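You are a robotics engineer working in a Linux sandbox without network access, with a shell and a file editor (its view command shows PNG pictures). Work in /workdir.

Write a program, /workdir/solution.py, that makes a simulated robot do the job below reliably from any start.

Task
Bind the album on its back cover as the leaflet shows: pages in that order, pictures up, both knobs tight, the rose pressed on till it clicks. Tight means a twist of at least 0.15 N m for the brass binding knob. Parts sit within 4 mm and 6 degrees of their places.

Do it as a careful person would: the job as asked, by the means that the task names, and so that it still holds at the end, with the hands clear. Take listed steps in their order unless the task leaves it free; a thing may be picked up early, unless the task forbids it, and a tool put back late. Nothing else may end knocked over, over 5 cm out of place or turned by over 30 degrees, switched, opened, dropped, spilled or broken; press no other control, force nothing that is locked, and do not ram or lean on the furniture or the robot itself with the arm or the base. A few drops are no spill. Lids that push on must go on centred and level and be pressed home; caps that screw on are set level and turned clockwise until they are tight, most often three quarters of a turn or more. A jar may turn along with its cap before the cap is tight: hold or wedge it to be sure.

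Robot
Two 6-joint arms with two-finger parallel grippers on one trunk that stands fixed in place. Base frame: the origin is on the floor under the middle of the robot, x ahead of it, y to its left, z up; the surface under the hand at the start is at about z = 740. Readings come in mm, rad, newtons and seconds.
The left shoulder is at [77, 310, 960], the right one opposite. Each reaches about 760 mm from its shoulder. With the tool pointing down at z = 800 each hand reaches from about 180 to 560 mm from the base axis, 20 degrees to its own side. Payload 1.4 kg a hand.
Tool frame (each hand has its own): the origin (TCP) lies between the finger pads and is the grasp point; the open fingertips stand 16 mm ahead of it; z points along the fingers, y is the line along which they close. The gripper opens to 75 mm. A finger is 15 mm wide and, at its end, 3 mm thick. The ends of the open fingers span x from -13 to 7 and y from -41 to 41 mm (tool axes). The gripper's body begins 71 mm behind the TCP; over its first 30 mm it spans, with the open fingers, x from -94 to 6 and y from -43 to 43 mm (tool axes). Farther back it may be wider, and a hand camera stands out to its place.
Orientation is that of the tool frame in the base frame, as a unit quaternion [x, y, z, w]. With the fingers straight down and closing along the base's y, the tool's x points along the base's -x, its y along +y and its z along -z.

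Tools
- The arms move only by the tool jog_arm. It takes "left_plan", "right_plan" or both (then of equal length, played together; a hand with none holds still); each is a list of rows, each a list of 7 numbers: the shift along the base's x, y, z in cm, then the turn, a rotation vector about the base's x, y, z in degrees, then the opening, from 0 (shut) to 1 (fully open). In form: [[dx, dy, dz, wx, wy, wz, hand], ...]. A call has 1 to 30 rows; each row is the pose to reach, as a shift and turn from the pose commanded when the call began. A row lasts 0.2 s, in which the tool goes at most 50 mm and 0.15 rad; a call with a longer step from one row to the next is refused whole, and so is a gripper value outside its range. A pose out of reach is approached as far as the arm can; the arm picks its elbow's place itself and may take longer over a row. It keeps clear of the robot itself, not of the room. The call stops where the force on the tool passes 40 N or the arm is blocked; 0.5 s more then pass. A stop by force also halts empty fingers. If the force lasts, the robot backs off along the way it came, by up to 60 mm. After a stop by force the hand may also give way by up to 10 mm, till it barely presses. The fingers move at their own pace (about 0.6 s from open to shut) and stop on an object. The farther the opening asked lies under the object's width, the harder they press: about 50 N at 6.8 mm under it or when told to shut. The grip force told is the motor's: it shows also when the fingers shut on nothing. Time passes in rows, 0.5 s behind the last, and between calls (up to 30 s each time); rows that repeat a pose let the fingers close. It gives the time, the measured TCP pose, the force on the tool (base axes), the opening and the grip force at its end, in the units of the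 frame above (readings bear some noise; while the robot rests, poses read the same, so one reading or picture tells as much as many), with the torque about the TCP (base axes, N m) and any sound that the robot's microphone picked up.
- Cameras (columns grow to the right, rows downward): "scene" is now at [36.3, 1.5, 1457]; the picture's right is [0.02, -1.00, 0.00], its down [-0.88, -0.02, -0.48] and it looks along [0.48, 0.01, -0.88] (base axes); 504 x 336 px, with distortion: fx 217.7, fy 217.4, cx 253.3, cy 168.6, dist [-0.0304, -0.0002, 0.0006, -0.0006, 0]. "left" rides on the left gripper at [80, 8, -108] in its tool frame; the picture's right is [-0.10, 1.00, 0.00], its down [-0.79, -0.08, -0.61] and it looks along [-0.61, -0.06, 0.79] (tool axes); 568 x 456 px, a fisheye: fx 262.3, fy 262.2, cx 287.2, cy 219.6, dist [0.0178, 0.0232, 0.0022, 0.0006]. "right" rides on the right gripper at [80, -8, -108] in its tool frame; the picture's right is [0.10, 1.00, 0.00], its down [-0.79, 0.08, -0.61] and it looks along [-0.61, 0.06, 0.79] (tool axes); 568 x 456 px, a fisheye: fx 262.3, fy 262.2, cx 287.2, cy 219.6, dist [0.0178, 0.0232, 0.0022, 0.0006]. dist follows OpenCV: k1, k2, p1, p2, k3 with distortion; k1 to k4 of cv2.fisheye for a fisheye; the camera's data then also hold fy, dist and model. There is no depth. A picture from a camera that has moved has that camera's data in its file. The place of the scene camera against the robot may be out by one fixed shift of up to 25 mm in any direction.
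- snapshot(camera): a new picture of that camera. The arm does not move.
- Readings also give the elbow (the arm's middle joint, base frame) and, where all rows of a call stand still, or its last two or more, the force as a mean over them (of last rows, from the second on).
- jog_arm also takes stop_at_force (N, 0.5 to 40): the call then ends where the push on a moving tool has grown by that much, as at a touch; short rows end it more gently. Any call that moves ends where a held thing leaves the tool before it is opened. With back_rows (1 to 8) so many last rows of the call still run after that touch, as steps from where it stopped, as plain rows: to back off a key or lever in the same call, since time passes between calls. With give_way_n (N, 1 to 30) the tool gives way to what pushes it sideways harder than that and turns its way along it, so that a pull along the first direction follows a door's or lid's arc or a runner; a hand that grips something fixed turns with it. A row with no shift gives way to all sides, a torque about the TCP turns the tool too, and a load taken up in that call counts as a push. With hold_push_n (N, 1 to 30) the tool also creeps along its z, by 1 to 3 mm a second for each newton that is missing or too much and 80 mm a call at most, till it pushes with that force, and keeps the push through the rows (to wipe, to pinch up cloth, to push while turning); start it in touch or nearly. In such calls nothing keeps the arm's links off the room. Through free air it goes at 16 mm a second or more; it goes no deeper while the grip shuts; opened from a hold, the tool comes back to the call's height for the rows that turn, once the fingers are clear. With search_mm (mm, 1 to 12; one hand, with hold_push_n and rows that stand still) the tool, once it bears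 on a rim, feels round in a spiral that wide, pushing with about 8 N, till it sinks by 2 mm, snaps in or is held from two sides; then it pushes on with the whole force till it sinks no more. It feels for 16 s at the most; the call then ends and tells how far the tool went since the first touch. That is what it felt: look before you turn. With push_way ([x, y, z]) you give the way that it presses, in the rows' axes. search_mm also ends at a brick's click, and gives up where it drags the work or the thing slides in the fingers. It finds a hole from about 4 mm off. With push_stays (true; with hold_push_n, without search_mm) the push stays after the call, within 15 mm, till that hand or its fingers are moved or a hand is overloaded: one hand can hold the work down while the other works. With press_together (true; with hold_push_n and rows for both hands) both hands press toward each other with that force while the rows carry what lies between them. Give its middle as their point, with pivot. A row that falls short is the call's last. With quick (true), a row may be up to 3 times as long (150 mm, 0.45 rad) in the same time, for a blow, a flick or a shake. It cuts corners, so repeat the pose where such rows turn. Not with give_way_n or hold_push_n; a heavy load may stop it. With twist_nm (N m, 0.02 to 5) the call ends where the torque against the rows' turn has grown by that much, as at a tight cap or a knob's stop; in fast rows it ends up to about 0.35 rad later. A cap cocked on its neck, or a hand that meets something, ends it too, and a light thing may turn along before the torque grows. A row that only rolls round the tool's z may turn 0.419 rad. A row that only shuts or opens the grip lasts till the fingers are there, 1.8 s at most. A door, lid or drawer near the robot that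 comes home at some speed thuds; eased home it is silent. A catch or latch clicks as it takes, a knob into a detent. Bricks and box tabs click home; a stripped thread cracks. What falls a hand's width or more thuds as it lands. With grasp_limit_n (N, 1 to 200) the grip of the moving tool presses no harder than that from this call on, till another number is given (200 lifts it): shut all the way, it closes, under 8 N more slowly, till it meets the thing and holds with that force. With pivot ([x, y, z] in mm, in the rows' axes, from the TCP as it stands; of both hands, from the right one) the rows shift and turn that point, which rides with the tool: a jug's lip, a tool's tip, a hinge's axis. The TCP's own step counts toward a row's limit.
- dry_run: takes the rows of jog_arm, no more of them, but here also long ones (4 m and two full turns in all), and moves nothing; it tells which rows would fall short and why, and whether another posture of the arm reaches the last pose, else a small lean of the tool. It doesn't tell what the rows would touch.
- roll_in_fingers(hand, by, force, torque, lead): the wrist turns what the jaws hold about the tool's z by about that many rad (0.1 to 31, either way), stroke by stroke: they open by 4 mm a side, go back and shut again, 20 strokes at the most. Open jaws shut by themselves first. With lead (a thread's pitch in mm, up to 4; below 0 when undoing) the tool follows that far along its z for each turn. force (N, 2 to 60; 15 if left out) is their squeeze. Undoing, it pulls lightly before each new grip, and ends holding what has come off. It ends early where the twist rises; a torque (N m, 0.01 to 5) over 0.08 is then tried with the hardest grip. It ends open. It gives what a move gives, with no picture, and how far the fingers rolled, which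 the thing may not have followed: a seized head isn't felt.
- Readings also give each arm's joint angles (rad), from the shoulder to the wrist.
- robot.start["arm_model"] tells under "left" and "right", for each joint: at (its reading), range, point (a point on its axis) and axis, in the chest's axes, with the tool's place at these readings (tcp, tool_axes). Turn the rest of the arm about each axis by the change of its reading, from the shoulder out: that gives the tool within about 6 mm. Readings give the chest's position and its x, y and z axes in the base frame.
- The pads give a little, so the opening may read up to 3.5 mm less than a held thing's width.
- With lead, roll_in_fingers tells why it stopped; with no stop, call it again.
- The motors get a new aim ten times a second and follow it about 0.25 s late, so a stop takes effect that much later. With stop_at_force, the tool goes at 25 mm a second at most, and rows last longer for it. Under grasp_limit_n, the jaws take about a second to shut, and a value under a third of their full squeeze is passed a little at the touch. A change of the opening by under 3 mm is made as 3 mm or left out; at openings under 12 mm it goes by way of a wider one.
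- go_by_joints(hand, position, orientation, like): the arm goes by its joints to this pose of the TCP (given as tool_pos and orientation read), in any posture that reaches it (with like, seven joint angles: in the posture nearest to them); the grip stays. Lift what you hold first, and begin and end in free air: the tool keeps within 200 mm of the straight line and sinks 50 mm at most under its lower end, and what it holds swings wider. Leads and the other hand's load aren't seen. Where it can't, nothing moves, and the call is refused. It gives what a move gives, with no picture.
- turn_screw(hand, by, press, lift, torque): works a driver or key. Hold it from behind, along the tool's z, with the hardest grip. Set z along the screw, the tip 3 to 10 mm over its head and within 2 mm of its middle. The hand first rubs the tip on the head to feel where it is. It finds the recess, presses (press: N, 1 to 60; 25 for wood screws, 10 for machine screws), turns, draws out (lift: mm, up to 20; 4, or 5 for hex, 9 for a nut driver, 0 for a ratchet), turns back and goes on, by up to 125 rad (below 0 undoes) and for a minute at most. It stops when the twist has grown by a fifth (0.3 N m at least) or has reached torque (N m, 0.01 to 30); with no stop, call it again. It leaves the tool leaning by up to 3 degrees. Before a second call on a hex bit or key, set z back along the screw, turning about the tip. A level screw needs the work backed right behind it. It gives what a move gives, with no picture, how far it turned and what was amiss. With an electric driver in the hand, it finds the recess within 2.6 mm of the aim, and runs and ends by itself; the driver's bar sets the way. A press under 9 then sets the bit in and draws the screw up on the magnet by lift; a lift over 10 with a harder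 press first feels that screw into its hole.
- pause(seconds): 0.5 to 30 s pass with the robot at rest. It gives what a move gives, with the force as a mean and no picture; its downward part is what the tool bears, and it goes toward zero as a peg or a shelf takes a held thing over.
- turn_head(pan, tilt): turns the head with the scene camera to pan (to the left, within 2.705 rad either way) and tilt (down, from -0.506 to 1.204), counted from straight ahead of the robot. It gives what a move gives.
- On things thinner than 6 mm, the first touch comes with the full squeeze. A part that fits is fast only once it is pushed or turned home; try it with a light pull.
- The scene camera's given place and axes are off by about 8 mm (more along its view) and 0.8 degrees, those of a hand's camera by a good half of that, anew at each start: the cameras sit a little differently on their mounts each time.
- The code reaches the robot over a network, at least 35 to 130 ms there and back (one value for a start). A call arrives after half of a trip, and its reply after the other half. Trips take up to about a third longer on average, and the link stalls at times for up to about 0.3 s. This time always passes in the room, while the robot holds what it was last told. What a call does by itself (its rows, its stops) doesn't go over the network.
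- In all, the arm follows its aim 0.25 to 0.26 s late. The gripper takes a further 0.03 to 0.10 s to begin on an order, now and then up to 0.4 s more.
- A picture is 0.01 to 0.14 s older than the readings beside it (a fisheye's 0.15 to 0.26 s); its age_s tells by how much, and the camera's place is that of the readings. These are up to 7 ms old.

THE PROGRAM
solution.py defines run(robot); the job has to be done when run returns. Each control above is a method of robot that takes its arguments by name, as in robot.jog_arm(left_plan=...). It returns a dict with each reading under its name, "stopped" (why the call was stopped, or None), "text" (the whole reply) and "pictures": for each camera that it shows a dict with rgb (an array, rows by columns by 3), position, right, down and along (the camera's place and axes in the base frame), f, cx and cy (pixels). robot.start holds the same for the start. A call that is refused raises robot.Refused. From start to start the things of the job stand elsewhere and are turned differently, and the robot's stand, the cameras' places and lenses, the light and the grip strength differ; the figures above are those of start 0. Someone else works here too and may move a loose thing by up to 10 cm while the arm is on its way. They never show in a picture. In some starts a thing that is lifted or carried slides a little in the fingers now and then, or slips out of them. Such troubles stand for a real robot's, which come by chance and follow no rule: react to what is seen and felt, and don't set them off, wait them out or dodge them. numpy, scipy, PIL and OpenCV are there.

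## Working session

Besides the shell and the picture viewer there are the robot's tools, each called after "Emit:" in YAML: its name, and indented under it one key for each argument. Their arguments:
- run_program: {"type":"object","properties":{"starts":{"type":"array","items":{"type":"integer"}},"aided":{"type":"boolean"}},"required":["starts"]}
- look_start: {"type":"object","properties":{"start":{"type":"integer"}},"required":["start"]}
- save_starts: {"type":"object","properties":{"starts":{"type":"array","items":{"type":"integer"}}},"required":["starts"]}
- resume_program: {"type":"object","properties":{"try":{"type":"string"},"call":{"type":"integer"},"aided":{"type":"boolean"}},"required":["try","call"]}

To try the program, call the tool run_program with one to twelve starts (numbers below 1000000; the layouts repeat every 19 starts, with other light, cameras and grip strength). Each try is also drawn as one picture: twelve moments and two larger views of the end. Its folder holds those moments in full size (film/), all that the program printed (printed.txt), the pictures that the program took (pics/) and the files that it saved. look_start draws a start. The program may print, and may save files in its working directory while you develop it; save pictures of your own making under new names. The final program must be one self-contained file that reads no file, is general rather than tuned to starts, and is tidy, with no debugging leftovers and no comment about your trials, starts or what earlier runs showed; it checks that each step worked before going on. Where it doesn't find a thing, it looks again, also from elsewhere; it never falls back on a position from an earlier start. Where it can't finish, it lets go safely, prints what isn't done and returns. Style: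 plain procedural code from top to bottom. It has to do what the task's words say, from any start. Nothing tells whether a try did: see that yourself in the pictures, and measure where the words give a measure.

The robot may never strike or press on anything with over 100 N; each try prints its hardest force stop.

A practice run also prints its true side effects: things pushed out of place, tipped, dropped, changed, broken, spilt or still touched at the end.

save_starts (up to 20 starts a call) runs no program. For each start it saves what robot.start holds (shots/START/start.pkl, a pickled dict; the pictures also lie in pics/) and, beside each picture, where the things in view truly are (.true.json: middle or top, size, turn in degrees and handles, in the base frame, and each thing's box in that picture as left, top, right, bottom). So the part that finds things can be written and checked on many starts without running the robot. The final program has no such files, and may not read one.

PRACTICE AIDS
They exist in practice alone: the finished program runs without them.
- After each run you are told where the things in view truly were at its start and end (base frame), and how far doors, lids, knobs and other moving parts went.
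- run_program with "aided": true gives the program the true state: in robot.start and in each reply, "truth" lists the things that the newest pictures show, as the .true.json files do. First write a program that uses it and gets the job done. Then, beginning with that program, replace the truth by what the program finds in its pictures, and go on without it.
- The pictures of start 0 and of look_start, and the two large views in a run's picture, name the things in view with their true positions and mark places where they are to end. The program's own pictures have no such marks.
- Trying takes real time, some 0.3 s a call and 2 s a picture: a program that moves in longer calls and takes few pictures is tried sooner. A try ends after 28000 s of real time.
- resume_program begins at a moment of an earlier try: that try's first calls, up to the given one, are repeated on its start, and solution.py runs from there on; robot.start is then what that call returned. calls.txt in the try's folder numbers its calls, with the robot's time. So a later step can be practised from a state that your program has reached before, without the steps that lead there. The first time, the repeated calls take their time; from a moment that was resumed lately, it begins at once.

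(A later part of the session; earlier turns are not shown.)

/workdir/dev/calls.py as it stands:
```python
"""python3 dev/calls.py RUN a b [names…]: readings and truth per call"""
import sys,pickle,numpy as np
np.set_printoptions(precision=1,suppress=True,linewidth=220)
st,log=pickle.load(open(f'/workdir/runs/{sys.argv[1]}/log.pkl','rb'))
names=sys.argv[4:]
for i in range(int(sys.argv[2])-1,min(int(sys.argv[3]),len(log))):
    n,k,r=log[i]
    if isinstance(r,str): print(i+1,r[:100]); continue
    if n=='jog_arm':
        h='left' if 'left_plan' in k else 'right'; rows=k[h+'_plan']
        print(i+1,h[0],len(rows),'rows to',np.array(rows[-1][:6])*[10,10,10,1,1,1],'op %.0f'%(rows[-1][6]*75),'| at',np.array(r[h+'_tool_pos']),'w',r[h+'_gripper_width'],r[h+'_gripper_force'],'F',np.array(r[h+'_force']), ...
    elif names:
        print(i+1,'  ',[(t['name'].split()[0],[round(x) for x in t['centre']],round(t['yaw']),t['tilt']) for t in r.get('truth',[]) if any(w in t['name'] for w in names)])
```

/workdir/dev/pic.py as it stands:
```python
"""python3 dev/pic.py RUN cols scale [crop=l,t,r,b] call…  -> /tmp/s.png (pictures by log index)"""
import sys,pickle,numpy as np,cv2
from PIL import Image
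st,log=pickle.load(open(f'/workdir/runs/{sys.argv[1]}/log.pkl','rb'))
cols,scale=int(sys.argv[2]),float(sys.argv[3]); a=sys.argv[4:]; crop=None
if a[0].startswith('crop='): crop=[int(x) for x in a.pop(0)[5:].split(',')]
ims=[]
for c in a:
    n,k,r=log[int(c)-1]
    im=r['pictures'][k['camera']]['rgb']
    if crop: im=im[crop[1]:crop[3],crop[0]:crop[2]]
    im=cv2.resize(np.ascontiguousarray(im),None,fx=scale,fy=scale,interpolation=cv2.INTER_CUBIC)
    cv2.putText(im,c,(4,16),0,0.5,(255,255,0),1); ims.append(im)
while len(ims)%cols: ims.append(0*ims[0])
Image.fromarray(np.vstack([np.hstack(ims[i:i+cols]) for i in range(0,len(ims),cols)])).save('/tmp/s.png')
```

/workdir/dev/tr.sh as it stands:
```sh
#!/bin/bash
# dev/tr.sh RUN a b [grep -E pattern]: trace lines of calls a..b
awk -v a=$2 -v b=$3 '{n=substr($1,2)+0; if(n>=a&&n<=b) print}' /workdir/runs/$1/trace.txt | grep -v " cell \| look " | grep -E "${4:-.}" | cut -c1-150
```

Emit:
run_program:
  starts: [100,101,102,103,104,105,106,107,108,109,110,111]
  aided: false

```text
start 100: the program ran to its end; ended at 1188 s after 745 calls; force stops 0; side effects: none; picture: runs/033_start100/film.png
truly, at the start (base frame, mm): red album page middle [492.0, -206.0, 753.0], turned -95.0 degrees; wooden spacer ring middle [479.0, 203.0, 752.0], turned 90.0 degrees; wooden spacer ring middle [380.0, -63.0, 752.0], turned 24.0 degrees; teal album page middle [295.0, 320.0, 753.0], turned -90.0 degrees; wooden spacer ring middle [252.0, 192.0, 752.0], turned 55.0 degrees; wooden spacer ring middle [311.0, 80.0, 752.0], turned -16.0 degrees; yellow album page middle [445.0, 320.0, 753.0], turned -90.0 degrees; wooden spacer ring middle [381.0, -279.0, 752.0], turned 173.0 degrees; wooden spacer ring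 middle [245.0, 56.0, 752.0], turned 73.0 degrees; purple front cover middle [280.0, -94.0, 757.0], turned -87.0 degrees; brass binding knob middle [438.0, 528.0, 751.0], turned 59.0 degrees; brass binding knob middle [524.0, 503.0, 754.0], turned 91.0 degrees; white cover rose middle [468.0, -335.0, 752.0], turned -163.0 degrees; album project board middle [355.0, 100.0, 746.0], turned -90.0 degrees; back cover middle [400.0, 100.0, 772.0], turned -90.0 degrees; album leaflet middle [642.0, 103.0, 873.0], turned -89.0 degrees
truly, at the end (base frame, mm): red album page middle [403.0, 100.0, 757.0], turned -89.0 degrees; teal album page middle [402.0, 101.0, 768.0], turned -89.0 degrees; yellow album page middle [403.0, 101.0, 779.0], turned -89.0 degrees; purple front cover middle [401.0, 101.0, 794.0], turned -91.0 degrees; brass binding knob middle [369.0, 164.0, 795.0], turned -88.0 degrees; brass binding knob middle [433.0, 163.0, 795.0], turned 110.0 degrees; white cover rose middle [401.0, 76.0, 806.0], turned 21.0 degrees; album project board middle [355.0, 100.0, 746.0], turned -90.0 degrees; back cover middle [400.0, 101.0, 772.0], turned -91.0 degrees; folded teal t-shirt middle [521.0, -709.0, 770.0], turned -89.0 degrees; folded teal t-shirt middle [527.0, -703.0, 750.0], turned -91.0 degrees
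Step 6: the ring doesn't go on.
The album is bound, both knobs are tight and the rose has clicked.

start 101: the program ran to its end; ended at 1053 s after 636 calls; force stops 0; side effects: none; picture: runs/033_start101/film.png
truly, at the start (base frame, mm): red album page middle [545.0, -170.0, 753.0], turned -90.0 degrees; wooden spacer ring middle [430.0, -138.0, 752.0], turned -56.0 degrees; wooden spacer ring middle [352.0, -121.0, 752.0], turned -128.0 degrees; teal album page middle [395.0, 270.0, 753.0], turned -90.0 degrees; wooden spacer ring middle [401.0, -204.0, 752.0], turned -52.0 degrees; wooden spacer ring middle [402.0, 142.0, 752.0], turned -76.0 degrees; yellow album page middle [545.0, 270.0, 753.0], turned -90.0 degrees; wooden spacer ring middle [594.0, 149.0, 752.0], turned -33.0 degrees; wooden spacer ring middle [382.0, 72.0, 752.0], turned 127.0 degrees; purple front cover middle [432.0, -359.0, 757.0], turned -40.0 degrees; brass binding knob middle [621.0, 406.0, 754.0], turned -142.0 degrees; brass binding knob middle [513.0, 415.0, 754.0], turned -18.0 degrees; white cover rose middle [592.0, -279.0, 758.0], turned -9.0 degrees; album project board middle [455.0, 50.0, 746.0], turned -90.0 degrees; back cover middle [500.0, 50.0, 772.0], turned -90.0 degrees
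truly, at the end (base frame, mm): red album page middle [501.0, 50.0, 757.0], turned -91.0 degrees; teal album page middle [502.0, 50.0, 768.0], turned -90.0 degrees; yellow album page middle [501.0, 52.0, 779.0], turned -91.0 degrees; purple front cover middle [501.0, 52.0, 794.0], turned -91.0 degrees; brass binding knob middle [469.0, 114.0, 795.0], turned -156.0 degrees; brass binding knob middle [533.0, 113.0, 795.0], turned -64.0 degrees; white cover rose middle [500.0, 27.0, 806.0], turned 35.0 degrees
The album is bound, both knobs are tight and the rose has clicked.

start 102: the program ran to its end; ended at 1098 s after 630 calls; force stops 0; side effects: none; picture: runs/033_start102/film.png
truly, at the start (base frame, mm): red album page middle [507.0, -173.0, 753.0], turned 92.0 degrees; wooden spacer ring middle [298.0, 186.0, 752.0], turned -140.0 degrees; wooden spacer ring middle [300.0, 246.0, 752.0], turned -93.0 degrees; teal album page middle [295.0, 370.0, 753.0], turned -90.0 degrees; wooden spacer ring middle [480.0, 208.0, 752.0], turned -172.0 degrees; wooden spacer ring middle [262.0, 63.0, 752.0], turned 84.0 degrees; yellow album page middle [445.0, 370.0, 753.0], turned -90.0 degrees; wooden spacer ring middle [224.0, 146.0, 752.0], turned -171.0 degrees; wooden spacer ring middle [245.0, 263.0, 752.0], turned 72.0 degrees; purple front cover middle [295.0, -70.0, 757.0], turned -90.0 degrees; brass binding knob middle [473.0, 538.0, 754.0], turned -77.0 degrees; brass binding knob middle [531.0, 579.0, 750.0], turned 44.0 degrees; white cover rose middle [411.0, -244.0, 758.0], turned -24.0 degrees; album project board middle [355.0, 150.0, 746.0], turned -90.0 degrees; back cover middle [400.0, 150.0, 772.0], turned -90.0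 degrees; album leaflet middle [653.0, 146.0, 873.0], turned -96.0 degrees
truly, at the end (base frame, mm): red album page middle [400.0, 152.0, 757.0], turned -90.0 degrees; teal album page middle [400.0, 152.0, 768.0], turned -90.0 degrees; yellow album page middle [401.0, 152.0, 779.0], turned -91.0 degrees; purple front cover middle [401.0, 152.0, 794.0], turned -90.0 degrees; brass binding knob middle [432.0, 213.0, 795.0], turned 150.0 degrees; brass binding knob middle [368.0, 214.0, 795.0], turned -74.0 degrees; white cover rose middle [401.0, 127.0, 806.0], turned 35.0 degrees; album project board middle [355.0, 150.0, 746.0], turned -90.0 degrees; back cover middle [400.0, 151.0, 772.0], turned -90.0 degrees; folded teal t-shirt middle [521.0, -659.0, 770.0], turned -89.0 degrees; folded teal t-shirt middle [526.0, -654.0, 750.0], turned -91.0 degrees
Step 12: the knob isn't where it was.
The album is bound, both knobs are tight and the rose has clicked.

start 103: the program ran to its end; ended at 1007 s after 603 calls; force stops 0; side effects: none; picture: runs/033_start103/film.png
truly, at the start (base frame, mm): red album page middle [445.0, -70.0, 753.0], turned -90.0 degrees; wooden spacer ring middle [338.0, 485.0, 752.0], turned -31.0 degrees; wooden spacer ring middle [281.0, 48.0, 752.0], turned -47.0 degrees; teal album page middle [295.0, 370.0, 753.0], turned -90.0 degrees; wooden spacer ring middle [263.0, 209.0, 752.0], turned -108.0 degrees; wooden spacer ring middle [299.0, 144.0, 752.0], turned 127.0 degrees; yellow album page middle [445.0, 370.0, 753.0], turned -90.0 degrees; wooden spacer ring middle [427.0, 263.0, 752.0], turned -28.0 degrees; wooden spacer ring middle [295.0, 259.0, 752.0], turned 83.0 degrees; purple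 front cover middle [295.0, -70.0, 757.0], turned -90.0 degrees; brass binding knob middle [445.0, 547.0, 754.0], turned -85.0 degrees; brass binding knob middle [499.0, 549.0, 754.0], turned 10.0 degrees; white cover rose middle [399.0, -284.0, 750.0], turned 80.0 degrees; album project board middle [355.0, 150.0, 746.0], turned -90.0 degrees; back cover middle [400.0, 150.0, 772.0], turned -90.0 degrees; album leaflet middle [664.0, 184.0, 873.0], turned -97.0 degrees
truly, at the end (base frame, mm): red album page middle [400.0, 150.0, 757.0], turned -91.0 degrees; teal album page middle [400.0, 150.0, 768.0], turned -91.0 degrees; yellow album page middle [400.0, 150.0, 779.0], turned -91.0 degrees; purple front cover middle [399.0, 151.0, 794.0], turned -91.0 degrees; brass binding knob middle [432.0, 213.0, 795.0], turned -155.0 degrees; brass binding knob middle [368.0, 214.0, 795.0], turned 25.0 degrees; white cover rose middle [399.0, 126.0, 806.0], turned 50.0 degrees; album project board middle [355.0, 150.0, 746.0], turned -90.0 degrees; back cover middle [400.0, 151.0, 772.0], turned -91.0 degrees; folded teal t-shirt middle [521.0, -659.0, 770.0], turned -89.0 degrees; folded teal t-shirt middle [526.0, -654.0, 750.0], turned -91.0 degrees
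The album is bound, both knobs are tight and the rose has clicked.

start 104: the program ran to its end; ended at 1122 s after 675 calls; force stops 2, the hardest at 40 N; side effects: none; picture: runs/033_start104/film.png
truly, at the start (base frame, mm): red album page middle [574.0, -269.0, 753.0], turned -89.0 degrees; wooden spacer ring middle [535.0, 45.0, 752.0], turned -69.0 degrees; wooden spacer ring middle [442.0, 402.0, 752.0], turned -10.0 degrees; teal album page middle [345.0, 270.0, 753.0], turned -90.0 degrees; wooden spacer ring middle [340.0, -60.0, 752.0], turned 117.0 degrees; wooden spacer ring middle [461.0, -75.0, 752.0], turned -160.0 degrees; yellow album page middle [483.0, 281.0, 753.0], turned 77.0 degrees; wooden spacer ring middle [342.0, 58.0, 752.0], turned 47.0 degrees; wooden spacer ring middle [307.0, 4.0, 752.0], turned -78.0 degrees; purple front cover middle [335.0, -254.0, 757.0], turned 92.0 degrees; brass binding knob middle [475.0, 162.0, 754.0], turned -38.0 degrees; brass binding knob middle [403.0, 166.0, 754.0], turned -10.0 degrees; white cover rose middle [535.0, -112.0, 758.0], turned 124.0 degrees; album project board middle [405.0, 50.0, 746.0], turned -90.0 degrees; back cover middle [450.0, 50.0, 772.0], turned -90.0 degrees; album leaflet middle [720.0, 91.0, 873.0], turned -96.0 degrees
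truly, at the end (base frame, mm): red album page middle [450.0, 50.0, 757.0], turned -91.0 degrees; teal album page middle [450.0, 51.0, 768.0], turned -91.0 degrees; yellow album page middle [453.0, 50.0, 779.0], turned -89.0 degrees; purple front cover middle [450.0, 51.0, 794.0], turned -92.0 degrees; brass binding knob middle [483.0, 113.0, 795.0], turned -53.0 degrees; brass binding knob middle [419.0, 114.0, 795.0], turned -35.0 degrees; white cover rose middle [449.0, 26.0, 806.0], turned 138.0 degrees
Step 4: the teal page isn't where it was.
Step 9: the ring has moved.
The album is bound, both knobs are tight and the rose has clicked.

start 105: the program ran to its end; ended at 1123 s after 655 calls; force stops 1, the hardest at 40 N; side effects: none; picture: runs/033_start105/film.png
truly, at the start (base frame, mm): red album page middle [495.0, -120.0, 753.0], turned -90.0 degrees; wooden spacer ring middle [497.0, -6.0, 752.0], turned -54.0 degrees; wooden spacer ring middle [363.0, 475.0, 752.0], turned -134.0 degrees; teal album page middle [345.0, 320.0, 753.0], turned -90.0 degrees; wooden spacer ring middle [377.0, 207.0, 752.0], turned -164.0 degrees; wooden spacer ring middle [391.0, -10.0, 752.0], turned 173.0 degrees; yellow album page middle [495.0, 320.0, 753.0], turned -90.0 degrees; wooden spacer ring middle [367.0, 76.0, 752.0], turned -128.0 degrees; wooden spacer ring middle [309.0, 10.0, 752.0], turned -67.0 degrees; purple front cover middle [345.0, -120.0, 757.0], turned -90.0 degrees; brass binding knob middle [589.0, 362.0, 746.0], turned -139.0 degrees; brass binding knob middle [464.0, 438.0, 754.0], turned 16.0 degrees; white cover rose middle [499.0, -314.0, 758.0], turned -126.0 degrees; album project board middle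 [405.0, 100.0, 746.0], turned -90.0 degrees; back cover middle [450.0, 100.0, 772.0], turned -90.0 degrees; album leaflet middle [706.0, 70.0, 873.0], turned -95.0 degrees
truly, at the end (base frame, mm): red album page middle [450.0, 100.0, 757.0], turned -91.0 degrees; teal album page middle [449.0, 100.0, 768.0], turned -91.0 degrees; yellow album page middle [450.0, 101.0, 779.0], turned -91.0 degrees; purple front cover middle [449.0, 102.0, 794.0], turned -91.0 degrees; brass binding knob middle [418.0, 164.0, 795.0], turned -113.0 degrees; brass binding knob middle [482.0, 164.0, 795.0], turned -53.0 degrees; white cover rose middle [449.0, 77.0, 806.0], turned -83.0 degrees; album project board middle [405.0, 100.0, 746.0], turned -90.0 degrees; back cover middle [450.0, 101.0, 772.0], turned -90.0 degrees; folded teal t-shirt middle [571.0, -709.0, 770.0], turned -89.0 degrees
[299 418s] STOPPED stopped in row 10 (left hand): the held thing left the tool; the commanded pose is now the
Step 11: the knob slipped out of the fingers.
The album is bound, both knobs are tight and the rose has clicked.

start 106: the program ran to its end; ended at 2509 s after 1559 calls; force stops 0; side effects: none; picture: runs/033_start106/film.png
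truly, at the start (base frame, mm): red album page middle [545.0, -70.0, 753.0], turned -90.0 degrees; wooden spacer ring middle [335.0, 125.0, 752.0], turned -53.0 degrees; wooden spacer ring middle [394.0, 249.0, 752.0], turned 126.0 degrees; teal album page middle [395.0, 370.0, 753.0], turned -90.0 degrees; wooden spacer ring middle [349.0, 222.0, 752.0], turned 14.0 degrees; wooden spacer ring middle [367.0, 35.0, 752.0], turned 33.0 degrees; yellow album page middle [545.0, 370.0, 753.0], turned -90.0 degrees; wooden spacer ring middle [496.0, 35.0, 752.0], turned 91.0 degrees; wooden spacer ring middle [434.0, 257.0, 752.0], turned 111.0 degrees; purple front cover middle [395.0, -70.0, 757.0], turned -90.0 degrees; brass binding knob middle [406.0, 551.0, 754.0], turned 85.0 degrees; brass binding knob middle [487.0, 553.0, 754.0], turned -86.0 degrees; white cover rose middle [408.0, -200.0, 758.0], turned -83.0 degrees; album project board middle [455.0, 150.0, 746.0], turned -90.0 degrees; back cover middle [500.0, 150.0, 772.0], turned -90.0 degrees
truly, at the end (base frame, mm): red album page middle [502.0, 149.0, 757.0], turned -90.0 degrees; teal album page middle [501.0, 148.0, 768.0], turned -91.0 degrees; yellow album page middle [502.0, 149.0, 779.0], turned -90.0 degrees; purple front cover middle [502.0, 149.0, 794.0], turned -91.0 degrees; brass binding knob middle [533.0, 212.0, 795.0], turned 115.0 degrees; brass binding knob middle [469.0, 212.0, 795.0], turned -71.0 degrees; white cover rose middle [495.0, 111.0, 809.0], turned -166.0 degrees; album project board middle [455.0, 150.0, 746.0], turned -90.0 degrees; back cover middle [501.0, 149.0, 772.0], turned -90.0 degrees
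Step 3: the ring isn't where it was.
[261 390s] STOPPED stopped in row 9 (left hand): the held thing left the tool; the commanded pose is now the 
Step 8: the ring slipped out of the fingers.
[693 1125s] STOPPED stopped in row 10 (right hand): the held thing left the tool; the commanded pose is now th
Step 13: the rose slipped out of the fingers.
Step 13: the rose isn't where it was.
[760 1319s] STOPPED stopped in row 3 (left hand): the held thing left the tool; the commanded pose is now the 
Step 13: the rose slipped out of the fingers.
Step 13: the rose isn't where it was.
Step 13: the rose isn't where it was.
Step 13: the rose doesn't go on.
Step 13: the rose doesn't go on.
Step 13: the rose doesn't go on.
Step 13: the rose doesn't go on.
Step 13: the rose doesn't go on.
Step 13: the rose doesn't go on.
Step 13: the rose doesn't go on.
Step 13: the rose doesn't go on.
[1555 2498s] STOPPED stopped in row 7 (left hand): the held thing left the tool; the commanded pose is now the 
Step 13: the rose slipped out of the fingers.
Not done: rose.

start 107: the program ran to its end; ended at 1193 s after 786 calls; force stops 0; side effects: none; picture: runs/033_start107/film.png
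truly, at the start (base frame, mm): red album page middle [495.0, -20.0, 753.0], turned -90.0 degrees; wooden spacer ring middle [332.0, 201.0, 752.0], turned -3.0 degrees; wooden spacer ring middle [507.0, 86.0, 752.0], turned 150.0 degrees; teal album page middle [345.0, 420.0, 753.0], turned -90.0 degrees; wooden spacer ring middle [545.0, 267.0, 752.0], turned 161.0 degrees; wooden spacer ring middle [303.0, -102.0, 752.0], turned -24.0 degrees; yellow album page middle [495.0, 420.0, 753.0], turned -90.0 degrees; wooden spacer ring middle [291.0, 189.0, 752.0], turned 90.0 degrees; wooden spacer ring middle [310.0, 309.0, 752.0], turned -130.0 degrees; purple front cover middle [342.0, 14.0, 757.0], turned 95.0 degrees; brass binding knob middle [581.0, 462.0, 751.0], turned 111.0 degrees; brass binding knob middle [342.0, 554.0, 754.0], turned 88.0 degrees; white cover rose middle [518.0, -188.0, 758.0], turned -10.0 degrees; album project board middle [405.0, 200.0, 746.0], turned -90.0 degrees; back cover middle [450.0, 200.0, 772.0], turned -90.0 degrees; album leaflet middle [701.0, 109.0, 873.0], turned -97.0 degrees
truly, at the end (base frame, mm): red album page middle [450.0, 202.0, 757.0], turned -90.0 degrees; teal album page middle [450.0, 201.0, 768.0], turned -89.0 degrees; yellow album page middle [450.0, 201.0, 779.0], turned -90.0 degrees; purple front cover middle [452.0, 201.0, 794.0], turned -89.0 degrees; brass binding knob middle [419.0, 264.0, 795.0], turned 148.0 degrees; brass binding knob middle [483.0, 263.0, 795.0], turned 76.0 degrees; white cover rose middle [452.0, 176.0, 806.0], turned -55.0 degrees; album project board middle [405.0, 200.0, 746.0], turned -90.0 degrees; back cover middle [450.0, 201.0, 772.0], turned -91.0 degrees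; folded teal t-shirt middle [571.0, -609.0, 770.0], turned -89.0 degrees; folded teal t-shirt middle [577.0, -603.0, 750.0], turned -91.0 degrees
Step 13: the rose slid in the fingers.
The album is bound, both knobs are tight and the rose has clicked.

start 108: the program ran to its end; ended at 1078 s after 621 calls; force stops 0; side effects: none; picture: runs/033_start108/film.png
truly, at the start (base frame, mm): red album page middle [566.0, -284.0, 753.0], turned 92.0 degrees; wooden spacer ring middle [349.0, 89.0, 752.0], turned -123.0 degrees; wooden spacer ring middle [305.0, 57.0, 752.0], turned -104.0 degrees; teal album page middle [348.0, 340.0, 753.0], turned 91.0 degrees; wooden spacer ring middle [339.0, 188.0, 752.0], turned 169.0 degrees; wooden spacer ring middle [542.0, 104.0, 752.0], turned 1.0 degrees; yellow album page middle [495.0, 320.0, 753.0], turned -90.0 degrees; wooden spacer ring middle [344.0, 144.0, 752.0], turned -168.0 degrees; wooden spacer ring middle [395.0, -17.0, 752.0], turned 159.0 degrees; purple front cover middle [356.0, -129.0, 757.0], turned 86.0 degrees; brass binding knob middle [633.0, 372.0, 746.0], turned -47.0 degrees; brass binding knob middle [400.0, 451.0, 754.0], turned -94.0 degrees; white cover rose middle [414.0, -252.0, 758.0], turned -102.0 degrees; album project board middle [405.0, 100.0, 746.0], turned -90.0 degrees; back cover middle [450.0, 100.0, 772.0], turned -90.0 degrees
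truly, at the end (base frame, mm): red album page middle [450.0, 102.0, 757.0], turned -90.0 degrees; teal album page middle [448.0, 102.0, 768.0], turned -91.0 degrees; yellow album page middle [450.0, 102.0, 779.0], turned -91.0 degrees; purple front cover middle [450.0, 102.0, 794.0], turned -91.0 degrees; brass binding knob middle [418.0, 164.0, 795.0], turned -58.0 degrees; brass binding knob middle [482.0, 164.0, 795.0], turned -117.0 degrees; white cover rose middle [449.0, 77.0, 806.0], turned -58.0 degrees; album project board middle [405.0, 100.0, 746.0], turned -90.0 degrees; back cover middle [449.0, 101.0, 772.0], turned -90.0 degrees; folded teal t-shirt middle [571.0, -709.0, 770.0], turned -89.0 degrees
Step 12: the knob isn't where it was.
The album is bound, both knobs are tight and the rose has clicked.

start 109: the program ran to its end; ended at 996 s after 612 calls; force stops 0; side effects: none; picture: runs/033_start109/film.png
truly, at the start (base frame, mm): red album page middle [445.0, -170.0, 753.0], turned -90.0 degrees; wooden spacer ring middle [358.0, 154.0, 752.0], turned -92.0 degrees; wooden spacer ring middle [286.0, 12.0, 752.0], turned -121.0 degrees; teal album page middle [303.0, 296.0, 753.0], turned -107.0 degrees; wooden spacer ring middle [302.0, -52.0, 752.0], turned -179.0 degrees; wooden spacer ring middle [323.0, 156.0, 752.0], turned -171.0 degrees; yellow album page middle [445.0, 270.0, 753.0], turned -90.0 degrees; wooden spacer ring middle [310.0, 94.0, 752.0], turned -153.0 degrees; wooden spacer ring middle [495.0, 1.0, 752.0], turned -58.0 degrees; purple front cover middle [295.0, -170.0, 757.0], turned -90.0 degrees; brass binding knob middle [279.0, 152.0, 754.0], turned -14.0 degrees; brass binding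 knob middle [498.0, 427.0, 754.0], turned 76.0 degrees; white cover rose middle [410.0, -344.0, 758.0], turned 27.0 degrees; album project board middle [355.0, 50.0, 746.0], turned -90.0 degrees; back cover middle [400.0, 50.0, 772.0], turned -90.0 degrees; album leaflet middle [658.0, 11.0, 873.0], turned -88.0 degrees
truly, at the end (base frame, mm): red album page middle [401.0, 51.0, 757.0], turned -90.0 degrees; teal album page middle [401.0, 51.0, 768.0], turned -91.0 degrees; yellow album page middle [399.0, 51.0, 779.0], turned -91.0 degrees; purple front cover middle [399.0, 51.0, 794.0], turned -92.0 degrees; brass binding knob middle [369.0, 114.0, 795.0], turned -67.0 degrees; brass binding knob middle [433.0, 113.0, 795.0], turned -32.0 degrees; white cover rose middle [398.0, 26.0, 806.0], turned -19.0 degrees; album project board middle [355.0, 50.0, 746.0], turned -90.0 degrees; back cover middle [400.0, 51.0, 772.0], turned -91.0 degrees; folded teal t-shirt middle [521.0, -759.0, 770.0], turned -89.0 degrees
The album is bound, both knobs are tight and the rose has clicked.

start 110: the program ran to its end; ended at 1097 s after 687 calls; force stops 0; side effects: none; picture: runs/033_start110/film.png
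truly, at the start (base frame, mm): red album page middle [595.0, -170.0, 753.0], turned -90.0 degrees; wooden spacer ring middle [465.0, 53.0, 752.0], turned -60.0 degrees; wooden spacer ring middle [411.0, 225.0, 752.0], turned 24.0 degrees; teal album page middle [433.0, 339.0, 753.0], turned -75.0 degrees; wooden spacer ring middle [388.0, -58.0, 752.0], turned 109.0 degrees; wooden spacer ring middle [424.0, 78.0, 752.0], turned -114.0 degrees; yellow album page middle [643.0, 371.0, 753.0], turned 12.0 degrees; wooden spacer ring middle [649.0, 115.0, 752.0], turned 132.0 degrees; wooden spacer ring middle [548.0, 180.0, 752.0], turned 89.0 degrees; purple front cover middle [445.0, -211.0, 757.0], turned -74.0 degrees; brass binding knob middle [508.0, 163.0, 754.0], turned 59.0 degrees; brass binding knob middle [417.0, 143.0, 754.0], turned -178.0 degrees; white cover rose middle [591.0, -336.0, 758.0], turned -76.0 degrees; album project board middle [505.0, 50.0, 746.0], turned -90.0 degrees; back cover middle [550.0, 50.0, 772.0], turned -90.0 degrees
truly, at the end (base frame, mm): red album page middle [551.0, 51.0, 757.0], turned -91.0 degrees; teal album page middle [552.0, 51.0, 768.0], turned -90.0 degrees; yellow album page middle [550.0, 52.0, 779.0], turned -91.0 degrees; purple front cover middle [553.0, 51.0, 794.0], turned -89.0 degrees; brass binding knob middle [583.0, 114.0, 795.0], turned 129.0 degrees; brass binding knob middle [519.0, 114.0, 795.0], turned -115.0 degrees; white cover rose middle [554.0, 26.0, 806.0], turned -47.0 degrees
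The album is bound, both knobs are tight and the rose has clicked.

start 111: the program ran to its end; ended at 1055 s after 653 calls; force stops 0; side effects: none; picture: runs/033_start111/film.png
truly, at the start (base frame, mm): red album page middle [495.0, -120.0, 753.0], turned -90.0 degrees; wooden spacer ring middle [354.0, 57.0, 752.0], turned 44.0 degrees; wooden spacer ring middle [273.0, 82.0, 752.0], turned -8.0 degrees; teal album page middle [329.0, 396.0, 753.0], turned 83.0 degrees; wooden spacer ring middle [278.0, -57.0, 752.0], turned -130.0 degrees; wooden spacer ring middle [274.0, 8.0, 752.0], turned 28.0 degrees; yellow album page middle [495.0, 320.0, 753.0], turned -90.0 degrees; wooden spacer ring middle [325.0, -13.0, 752.0], turned 113.0 degrees; wooden spacer ring middle [328.0, 190.0, 752.0], turned -63.0 degrees; purple front cover middle [347.0, -204.0, 757.0], turned -77.0 degrees; brass binding knob middle [300.0, 287.0, 754.0], turned 101.0 degrees; brass binding knob middle [383.0, 245.0, 754.0], turned -76.0 degrees; white cover rose middle [463.0, -332.0, 750.0], turned 38.0 degrees; album project board middle [405.0, 100.0, 746.0], turned -90.0 degrees; back cover middle [450.0, 100.0, 772.0], turned -90.0 degrees; album leaflet middle [689.0, 118.0, 873.0], turned -86.0 degrees
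truly, at the end (base frame, mm): red album page middle [449.0, 100.0, 757.0], turned -91.0 degrees; teal album page middle [449.0, 102.0, 768.0], turned -90.0 degrees; yellow album page middle [450.0, 100.0, 779.0], turned -91.0 degrees; purple front cover middle [450.0, 101.0, 794.0], turned -90.0 degrees; brass binding knob middle [418.0, 164.0, 795.0], turned 52.0 degrees; brass binding knob middle [482.0, 164.0, 795.0], turned -84.0 degrees; white cover rose middle [450.0, 76.0, 806.0], turned 7.0 degrees; album project board middle [405.0, 100.0, 746.0], turned -90.0 degrees; back cover middle [450.0, 101.0, 772.0], turned -90.0 degrees; folded teal t-shirt middle [571.0, -709.0, 770.0], turned -89.0 degrees
The album is bound, both knobs are tight and the rose has clicked.
```

```bash
cd /workdir; dev/tr.sh 033_start106 660 1000 "STEP|SETB|STOPPED|measured|rose \[|held rose|cover|shut" | head -70
```

```text
[675 1084s] cover [-0.79  0.56 -0.94 -0.13 -0.03 -1.57] 0.8
[683 1107s] measured rose [ 412.85 -191.7   748.  ] 0.0 0.0 1.28
[683 1107s] STEP rose right [35.  0.] 3.96 False [ 412.85 -191.7   748.  ]
[685 1113s] measured rose [ 413.6 -191.2  748. ] 0.0 0.0 1.15
[687 1116s] measured rose [ 414.64 -191.32  748.  ] 0.0 0.0 0.84
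[690 1119s] shut [ 0.16 -0.28  0.11 -0.11 -0.39 -0.27] [-0.22 -0.24  0.47] 34.2
[692 1121s] held rose [0.13 0.41 0.  ] [0.68, 0.46, 0.7]
[693 1125s] STOPPED stopped in row 10 (right hand): the held thing left the tool; the commanded pose is now th
[693 1125s] SETBACK the rose slipped out of the fingers
[702 1154s] cover [ 0.05 -0.    0.01 -0.04 -0.04  0.01] 0.81
[711 1180s] page front cover 0
[711 1180s] rose [0.58] rest 0.49
[723 1220s] measured rose [507.03 125.42 792.93] 7.24 45.0 0.0
[723 1220s] SETBACK the rose isn't where it was
[732 1252s] cover [-0.04 -0.07  0.03 -0.04  0.01  0.  ] 0.8
[739 1266s] measured rose [503.29 130.09 806.93] 0.0 45.0 0.0
[739 1266s] page front cover 0
[739 1266s] rose [0.86] rest 0.43
[748 1294s] measured rose [464.14 -46.02 748.  ] 0.0 0.0 0.99
[748 1294s] STEP rose left [20.  0.] 1.02 False [464.14 -46.02 748.  ]
[752 1309s] measured rose [460.39 -42.02 748.  ] 0.0 0.0 0.98
[754 1312s] measured rose [458.39 -40.77 748.  ] 0.0 0.0 0.91
[757 1315s] shut [ 0.46  0.18 -1.59 -0.21  0.22 -0.24] [ 0.23 -0.37  1.12] 33.7
[759 1317s] held rose [0.11 1.68 0.  ] [0.68, 0.69, 0.56]
[760 1319s] STOPPED stopped in row 3 (left hand): the held thing left the tool; the commanded pose is now the 
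[760 1319s] SETBACK the rose slipped out of the fingers
[768 1341s] cover [ 0.04  0.07  0.02  0.04 -0.02 -0.  ] 0.81
[776 1362s] page front cover 0
[776 1362s] rose [0.69] rest 0.44
[791 1416s] measured rose [507.09 134.42 806.93] 0.0 45.0 0.0
[791 1416s] SETBACK the rose isn't where it was
[799 1438s] cover [-0.05  0.02 -0.1  -0.01  0.02  0.02] 0.81
[807 1458s] measured rose [503.31 135.45 800.93] -5.57 45.0 0.0
[807 1458s] page front cover 0
[807 1458s] rose [0.73] rest 0.35
[815 1481s] measured rose [500.02 135.78 800.93] -2.89 45.0 0.0
[815 1481s] SETBACK the rose isn't where it was
[823 1503s] cover [ 0.05 -0.02  0.01 -0.04 -0.03 -0.  ] 0.81
[831 1524s] measured rose [505.89 135.   806.93] 4.0 45.0 0.0
[831 1524s] page front cover 0
[831 1524s] rose [0.87] rest 0.33
[839 1547s] measured rose [462.24 -46.55 748.  ] 0.0 0.0 0.95
[839 1547s] STEP rose left [20.  0.] 1.0 False [462.24 -46.55 748.  ]
[843 1562s] measured rose [458.41 -42.71 748.  ] 0.0 0.0 0.89
[845 1564s] measured rose [456.61 -41.81 748.  ] 0.0 0.0 0.92
[848 1567s] shut [ 0.17  0.9  -1.72 -0.15  0.08  0.09] [-0.13 -0.12  0.82] 33.7
[850 1569s] held rose [-0.68  1.34  0.  ] [0.68, 0.7, 0.57]
[852 1576s] held rose [-2.46  1.96  0.  ] [0.48, 0.43, 0.46]
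[854 1578s] held rose [-1.25  3.14  0.  ] [0.53, 0.27, 0.4]
[856 1580s] held rose [-0.58  3.    0.  ] [0.56, 0.27, 0.38]
[858 1582s] held rose [-0.04  3.07 -0.  ] [0.55, 0.26, 0.34]
[860 1584s] held rose [1.   3.25 0.  ] [0.5, 0.24, 0.3]
[862 1585s] held rose [ 1.21  3.19 -0.  ] [0.48, 0.25, 0.3]
[864 1587s] held rose [1.31 2.93 0.  ] [0.46, 0.27, 0.31]
[866 1588s] held rose [1.25 3.   0.  ] [0.47, 0.26, 0.31]
[868 1590s] held rose [1.   3.15 0.  ] [0.5, 0.23, 0.32]
[870 1592s] held rose [1.35 3.   0.  ] [0.47, 0.25, 0.3]
[872 1593s] held rose [1.16 3.09 0.  ] [0.51, 0.22, 0.33]
[874 1595s] held rose [ 1.26  3.18 -0.  ] [0.48, 0.25, 0.33]
[876 1596s] held rose [ 0.75  3.25 -0.  ] [0.53, 0.22, 0.34]
[878 1598s] held rose [ 0.37  3.17 -0.  ] [0.54, 0.22, 0.36]
[880 1599s] held rose [ 1.71  3.29 -0.  ] [0.49, 0.22, 0.4]
[882 1601s] held rose [ 1.94  3.41 -0.  ] [0.47, 0.23, 0.42]
[884 1602s] held rose [ 2.56  3.19 -0.  ] [0.44, 0.28, 0.41]
[886 1604s] held rose [2.62 3.   0.  ] [0.44, 0.27, 0.44]
[888 1606s] held rose [ 1.87  3.67 -0.  ] [0.47, 0.17, 0.45]
[890 1607s] held rose [ 1.84  3.59 -0.  ] [0.45, 0.2, 0.44]
[892 1609s] held rose [2.21 3.55 0.  ] [0.43, 0.23, 0.43]
[894 1610s] held rose [ 1.71  3.56 -0.  ] [0.45, 0.16, 0.44]
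[896 1612s] held rose [1.66 3.59 0.  ] [0.47, 0.15, 0.44]
```

```bash
cd /workdir; grep -E "STEP|SETBACK|STOPPED" runs/033_start104/trace.txt | grep -v "torque grew" | cut -c1-170 | sed -n 4,16p; echo; grep -E "STEP|SETBACK|STOPPED" runs/033_start105/trace.txt | grep -v "torque grew" | cut -c1-170 | tail -10
```

```text
[125 205s] STEP teal page left [10.  0.] 3.1 False [349.  263.5 748. ]
[127 208s] SETBACK the teal page isn't where it was
[143 249s] STEP teal page left [10.  0.] 3.11 False [330.43 323.58 747.62]
[167 281s] STEP ring left [5. 0.] 0.53 False [347.59  51.62 748.  ]
[188 304s] STOPPED stopped in row 2 (left hand): the force on the tool passed its limit at 40 N (the readings
[190 305s] STEP ring left [5. 0.] 0.53 False [446.87 395.03 748.  ]
[213 332s] STEP yellow page left [10.  0.] 3.7 False [485.  273.5 748. ]
[239 365s] STEP ring left [20.  0.] 1.98 False [465.69 -81.44 748.  ]
[266 393s] STEP ring left [20.  0.] 4.31 False [539.69  38.56 748.  ]
[270 398s] SETBACK the ring has moved
[280 424s] STEP ring left [20.  0.] 5.33 False [540.29  38.52 748.  ]
[303 453s] STOPPED stopped in row 2 (left hand): the force on the tool passed its limit at 40 N (the readings
[305 454s] STEP front cover right [15.  0.] 4.98 False [ 340.  -258.5  748. ]

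[210 299s] STEP ring left [10.  0.] 0.81 False [372.19  77.19 748.  ]
[237 326s] STEP ring right [30.  0.] 3.54 False [501.41  -5.12 748.  ]
[263 363s] STEP front cover left [20.  0.] 4.57 False [ 349. -120.  748.]
[289 403s] STEP knob left [5. 0.] 0.19 False [468.33 439.84 748.  ]
[299 418s] STOPPED stopped in row 10 (left hand): the held thing left the tool; the commanded pose is now the
[299 418s] SETBACK the knob slipped out of the fingers
[315 461s] STEP knob left [5. 0.] 0.03 False [498.83 267.98 748.  ]
[422 701s] STEP knob left [20.  0.] 9.64 True [583.53 362.95 745.85]
[436 724s] STEP knob left [5. 0.] 0.03 False [486. 239. 748.]
[626 1076s] STEP rose right [20.  0.] 0.98 False [ 503.79 -313.19  748.  ]
```

```bash
cd /workdir; python3 dev/calls.py 033_start104 184 190 | cut -c1-260; python3 dev/calls.py 033_start104 300 305 | cut -c1-260; dev/tr.sh 033_start104 180 190 "peck|is at|load"; grep -n "force on the tool" runs/033_start105/trace.txt | cut -c1-120
```

```text
185 l 1 rows to [ 0.  0. -7.  0.  0.  0.] op 0 | at [481.1 116.3 801.7] w 16.8 51.2 F [0.  1.5 0.5] Mz -0.01   
187 l 2 rows to [  0.    0.  -18.3   0.    0.    0. ] op 0 | at [481.3 116.9 783. ] w 16.8 51.0 F [-1.5  0.9  1. ] Mz 0.02   
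188 l 2 rows to [0. 0. 0. 0. 0. 0.] op 32 | at [479.4 114.4 786.6] w 31.6 0.1 F [-0.7 -0.4  0.7] Mz 0.03 stopped in row 2 (left hand): the force on the tool passed i  
189 l 4 rows to [ 0.  0. 45.  0.  0.  0.] op 32 | at [477.7 114.2 824.3] w 31.6 0.1 F [ 2.2 -0.4 -0.7] Mz -0.03   
300 l 1 rows to [ 0.  0. -7.  0.  0.  0.] op 0 | at [416.  114.7 799.6] w 16.4 50.8 F [-0.5 -0.1  0.4] Mz 0.0   
302 l 1 rows to [ 0.   0.  -6.1  0.   0.   0. ] op 0 | at [416.3 114.7 793.5] w 16.4 50.8 F [ 1.  -0.3  0.4] Mz -0.01   
303 l 2 rows to [0. 0. 0. 0. 0. 0.] op 32 | at [416.8 113.5 794.9] w 32.4 0.1 F [ 0.6  0.4 -0.2] Mz 0.02 stopped in row 2 (left hand): the force on the tool passed i  
304 l 4 rows to [ 0.  0. 45.  0.  0.  0.] op 32 | at [413.3 114.8 833.9] w 32.4 0.1 F [-0.2 -0.1 -1.2] Mz -0.01   
[180 297s] load ring [ 0.04  0.33 -0.01  0.01 -0.13  0.  ] 0.78 0.33 True
[182 299s] load ring [ 0.13  0.14 -0.02  0.01 -0.11 -0.  ] 0.8 0.19 True
[184 300s] load ring [ 0.16  0.25 -0.02  0.02 -0.09 -0.  ] 0.9 0.3 True
[184 300s] peck 0 43.56 [-0.66  0.29] 0.0 0.34 [ 0.4 -1.3  0.1]
[186 301s] load ring [ 0.15  0.03 -0.02  0.02 -0.1  -0.  ] 0.93 0.16 True
[186 301s] peck 1 37.09 [-0.26  0.19] 0.0 0.29 [0.  1.5 0.5]
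[190 305s] is at ring [ 0.04 -2.31  0.    0.   -0.   -0.  ] 0.87
221:[121 200s] STOPPED stopped in row 1 (left hand): the force on the tool passed its limit at 40 N (the readings
```

```bash
cd /workdir; dev/tr.sh 033_start106 850 905 "peck|miss|deeper|SETB" | head -34; python3 dev/pic.py 033_start106 4 2 crop=180,90,390,290 683 687 692 752 759 845 850 852 856 864 884 896
```

```text
[854 1578s] miss [-1.45  0.14 -1.26] 0.56 [0.3 0.2 0. ]
[856 1580s] miss [-0.98 -0.08 -1.53] 0.08 [-0.7 -0.1 -0.2]
[858 1582s] miss [-0.14  0.1  -0.  ] 0.1 [0.7 0.8 0.4]
[860 1584s] peck 0 54.4 [0.45 0.17] -0.0 0.16 [-0.5  0.7  4.4]
[862 1585s] peck 0 54.44 [-1.01  0.8 ] -0.0 0.17 [0.8 0.  5.5]
[864 1587s] peck 0 54.43 [-1.86  1.19] -0.0 0.31 [0.5 0.9 4.8]
[866 1588s] peck 0 54.39 [-0.62 -1.14] -0.0 0.42 [-0.2  0.3  4.5]
[868 1590s] peck 0 54.35 [ 1.58 -2.09] -0.0 0.19 [0.4 0.7 5.2]
[870 1592s] peck 0 54.32 [-0.14 -1.27] -0.0 0.53 [-1.  -0.5  6. ]
[872 1593s] peck 0 54.33 [ 1.46 -1.21] -0.0 0.16 [-0.1  0.1  4.1]
[874 1595s] peck 0 54.29 [0.3 1. ] 0.0 0.45 [-0.1 -0.1  4.9]
[876 1596s] peck 0 54.17 [3.49 1.27] -0.0 0.03 [-0.6  0.  -0.3]
[878 1598s] deeper 54.09 [4.66 0.79] [-1.2  0.6  4.6]
[880 1599s] peck 0 53.84 [1.1  2.59] -0.0 0.41 [ 1.3 -0.4  5.5]
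[882 1601s] peck 0 53.89 [-1.23  2.7 ] -0.0 0.47 [ 0.9 -0.5  3.7]
[884 1602s] peck 0 54.29 [-4.5   1.05] -0.0 0.62 [ 0.  -0.1  2.7]
[886 1604s] peck 0 54.49 [-3.89 -2.94] -0.0 0.73 [-1.6  0.3  2.9]
[888 1606s] peck 0 54.06 [ 0.61 -4.94] -0.0 0.14 [-0.1  0.2  3.4]
[890 1607s] peck 0 54.14 [-0.2 -4.5] -0.0 0.26 [ 1.1 -0.4  4.8]
[892 1609s] peck 0 54.31 [-2.4  -3.24] -0.0 0.46 [ 0.3 -0.7  4.2]
[894 1610s] peck 0 54.09 [-0.07 -3.26] 0.0 0.23 [0.3 0.1 3.3]
[896 1612s] peck 0 53.86 [ 1.36 -3.05] -0.0 0.2 [-0.3  0.   4.8]
[898 1614s] peck 0 53.51 [ 3.18 -1.52] -0.0 0.16 [ 0.  -0.7  6.3]
[900 1615s] peck 0 53.71 [ 1.1  -0.53] -0.0 0.42 [2.5 0.2 4.4]
[902 1617s] peck 0 54.03 [-2.15  1.19] 0.0 0.84 [-0.8  0.9  5.3]
[904 1618s] peck 0 53.94 [-1.34  0.93] -0.0 0.5 [-0.5 -2.   5.1]
```

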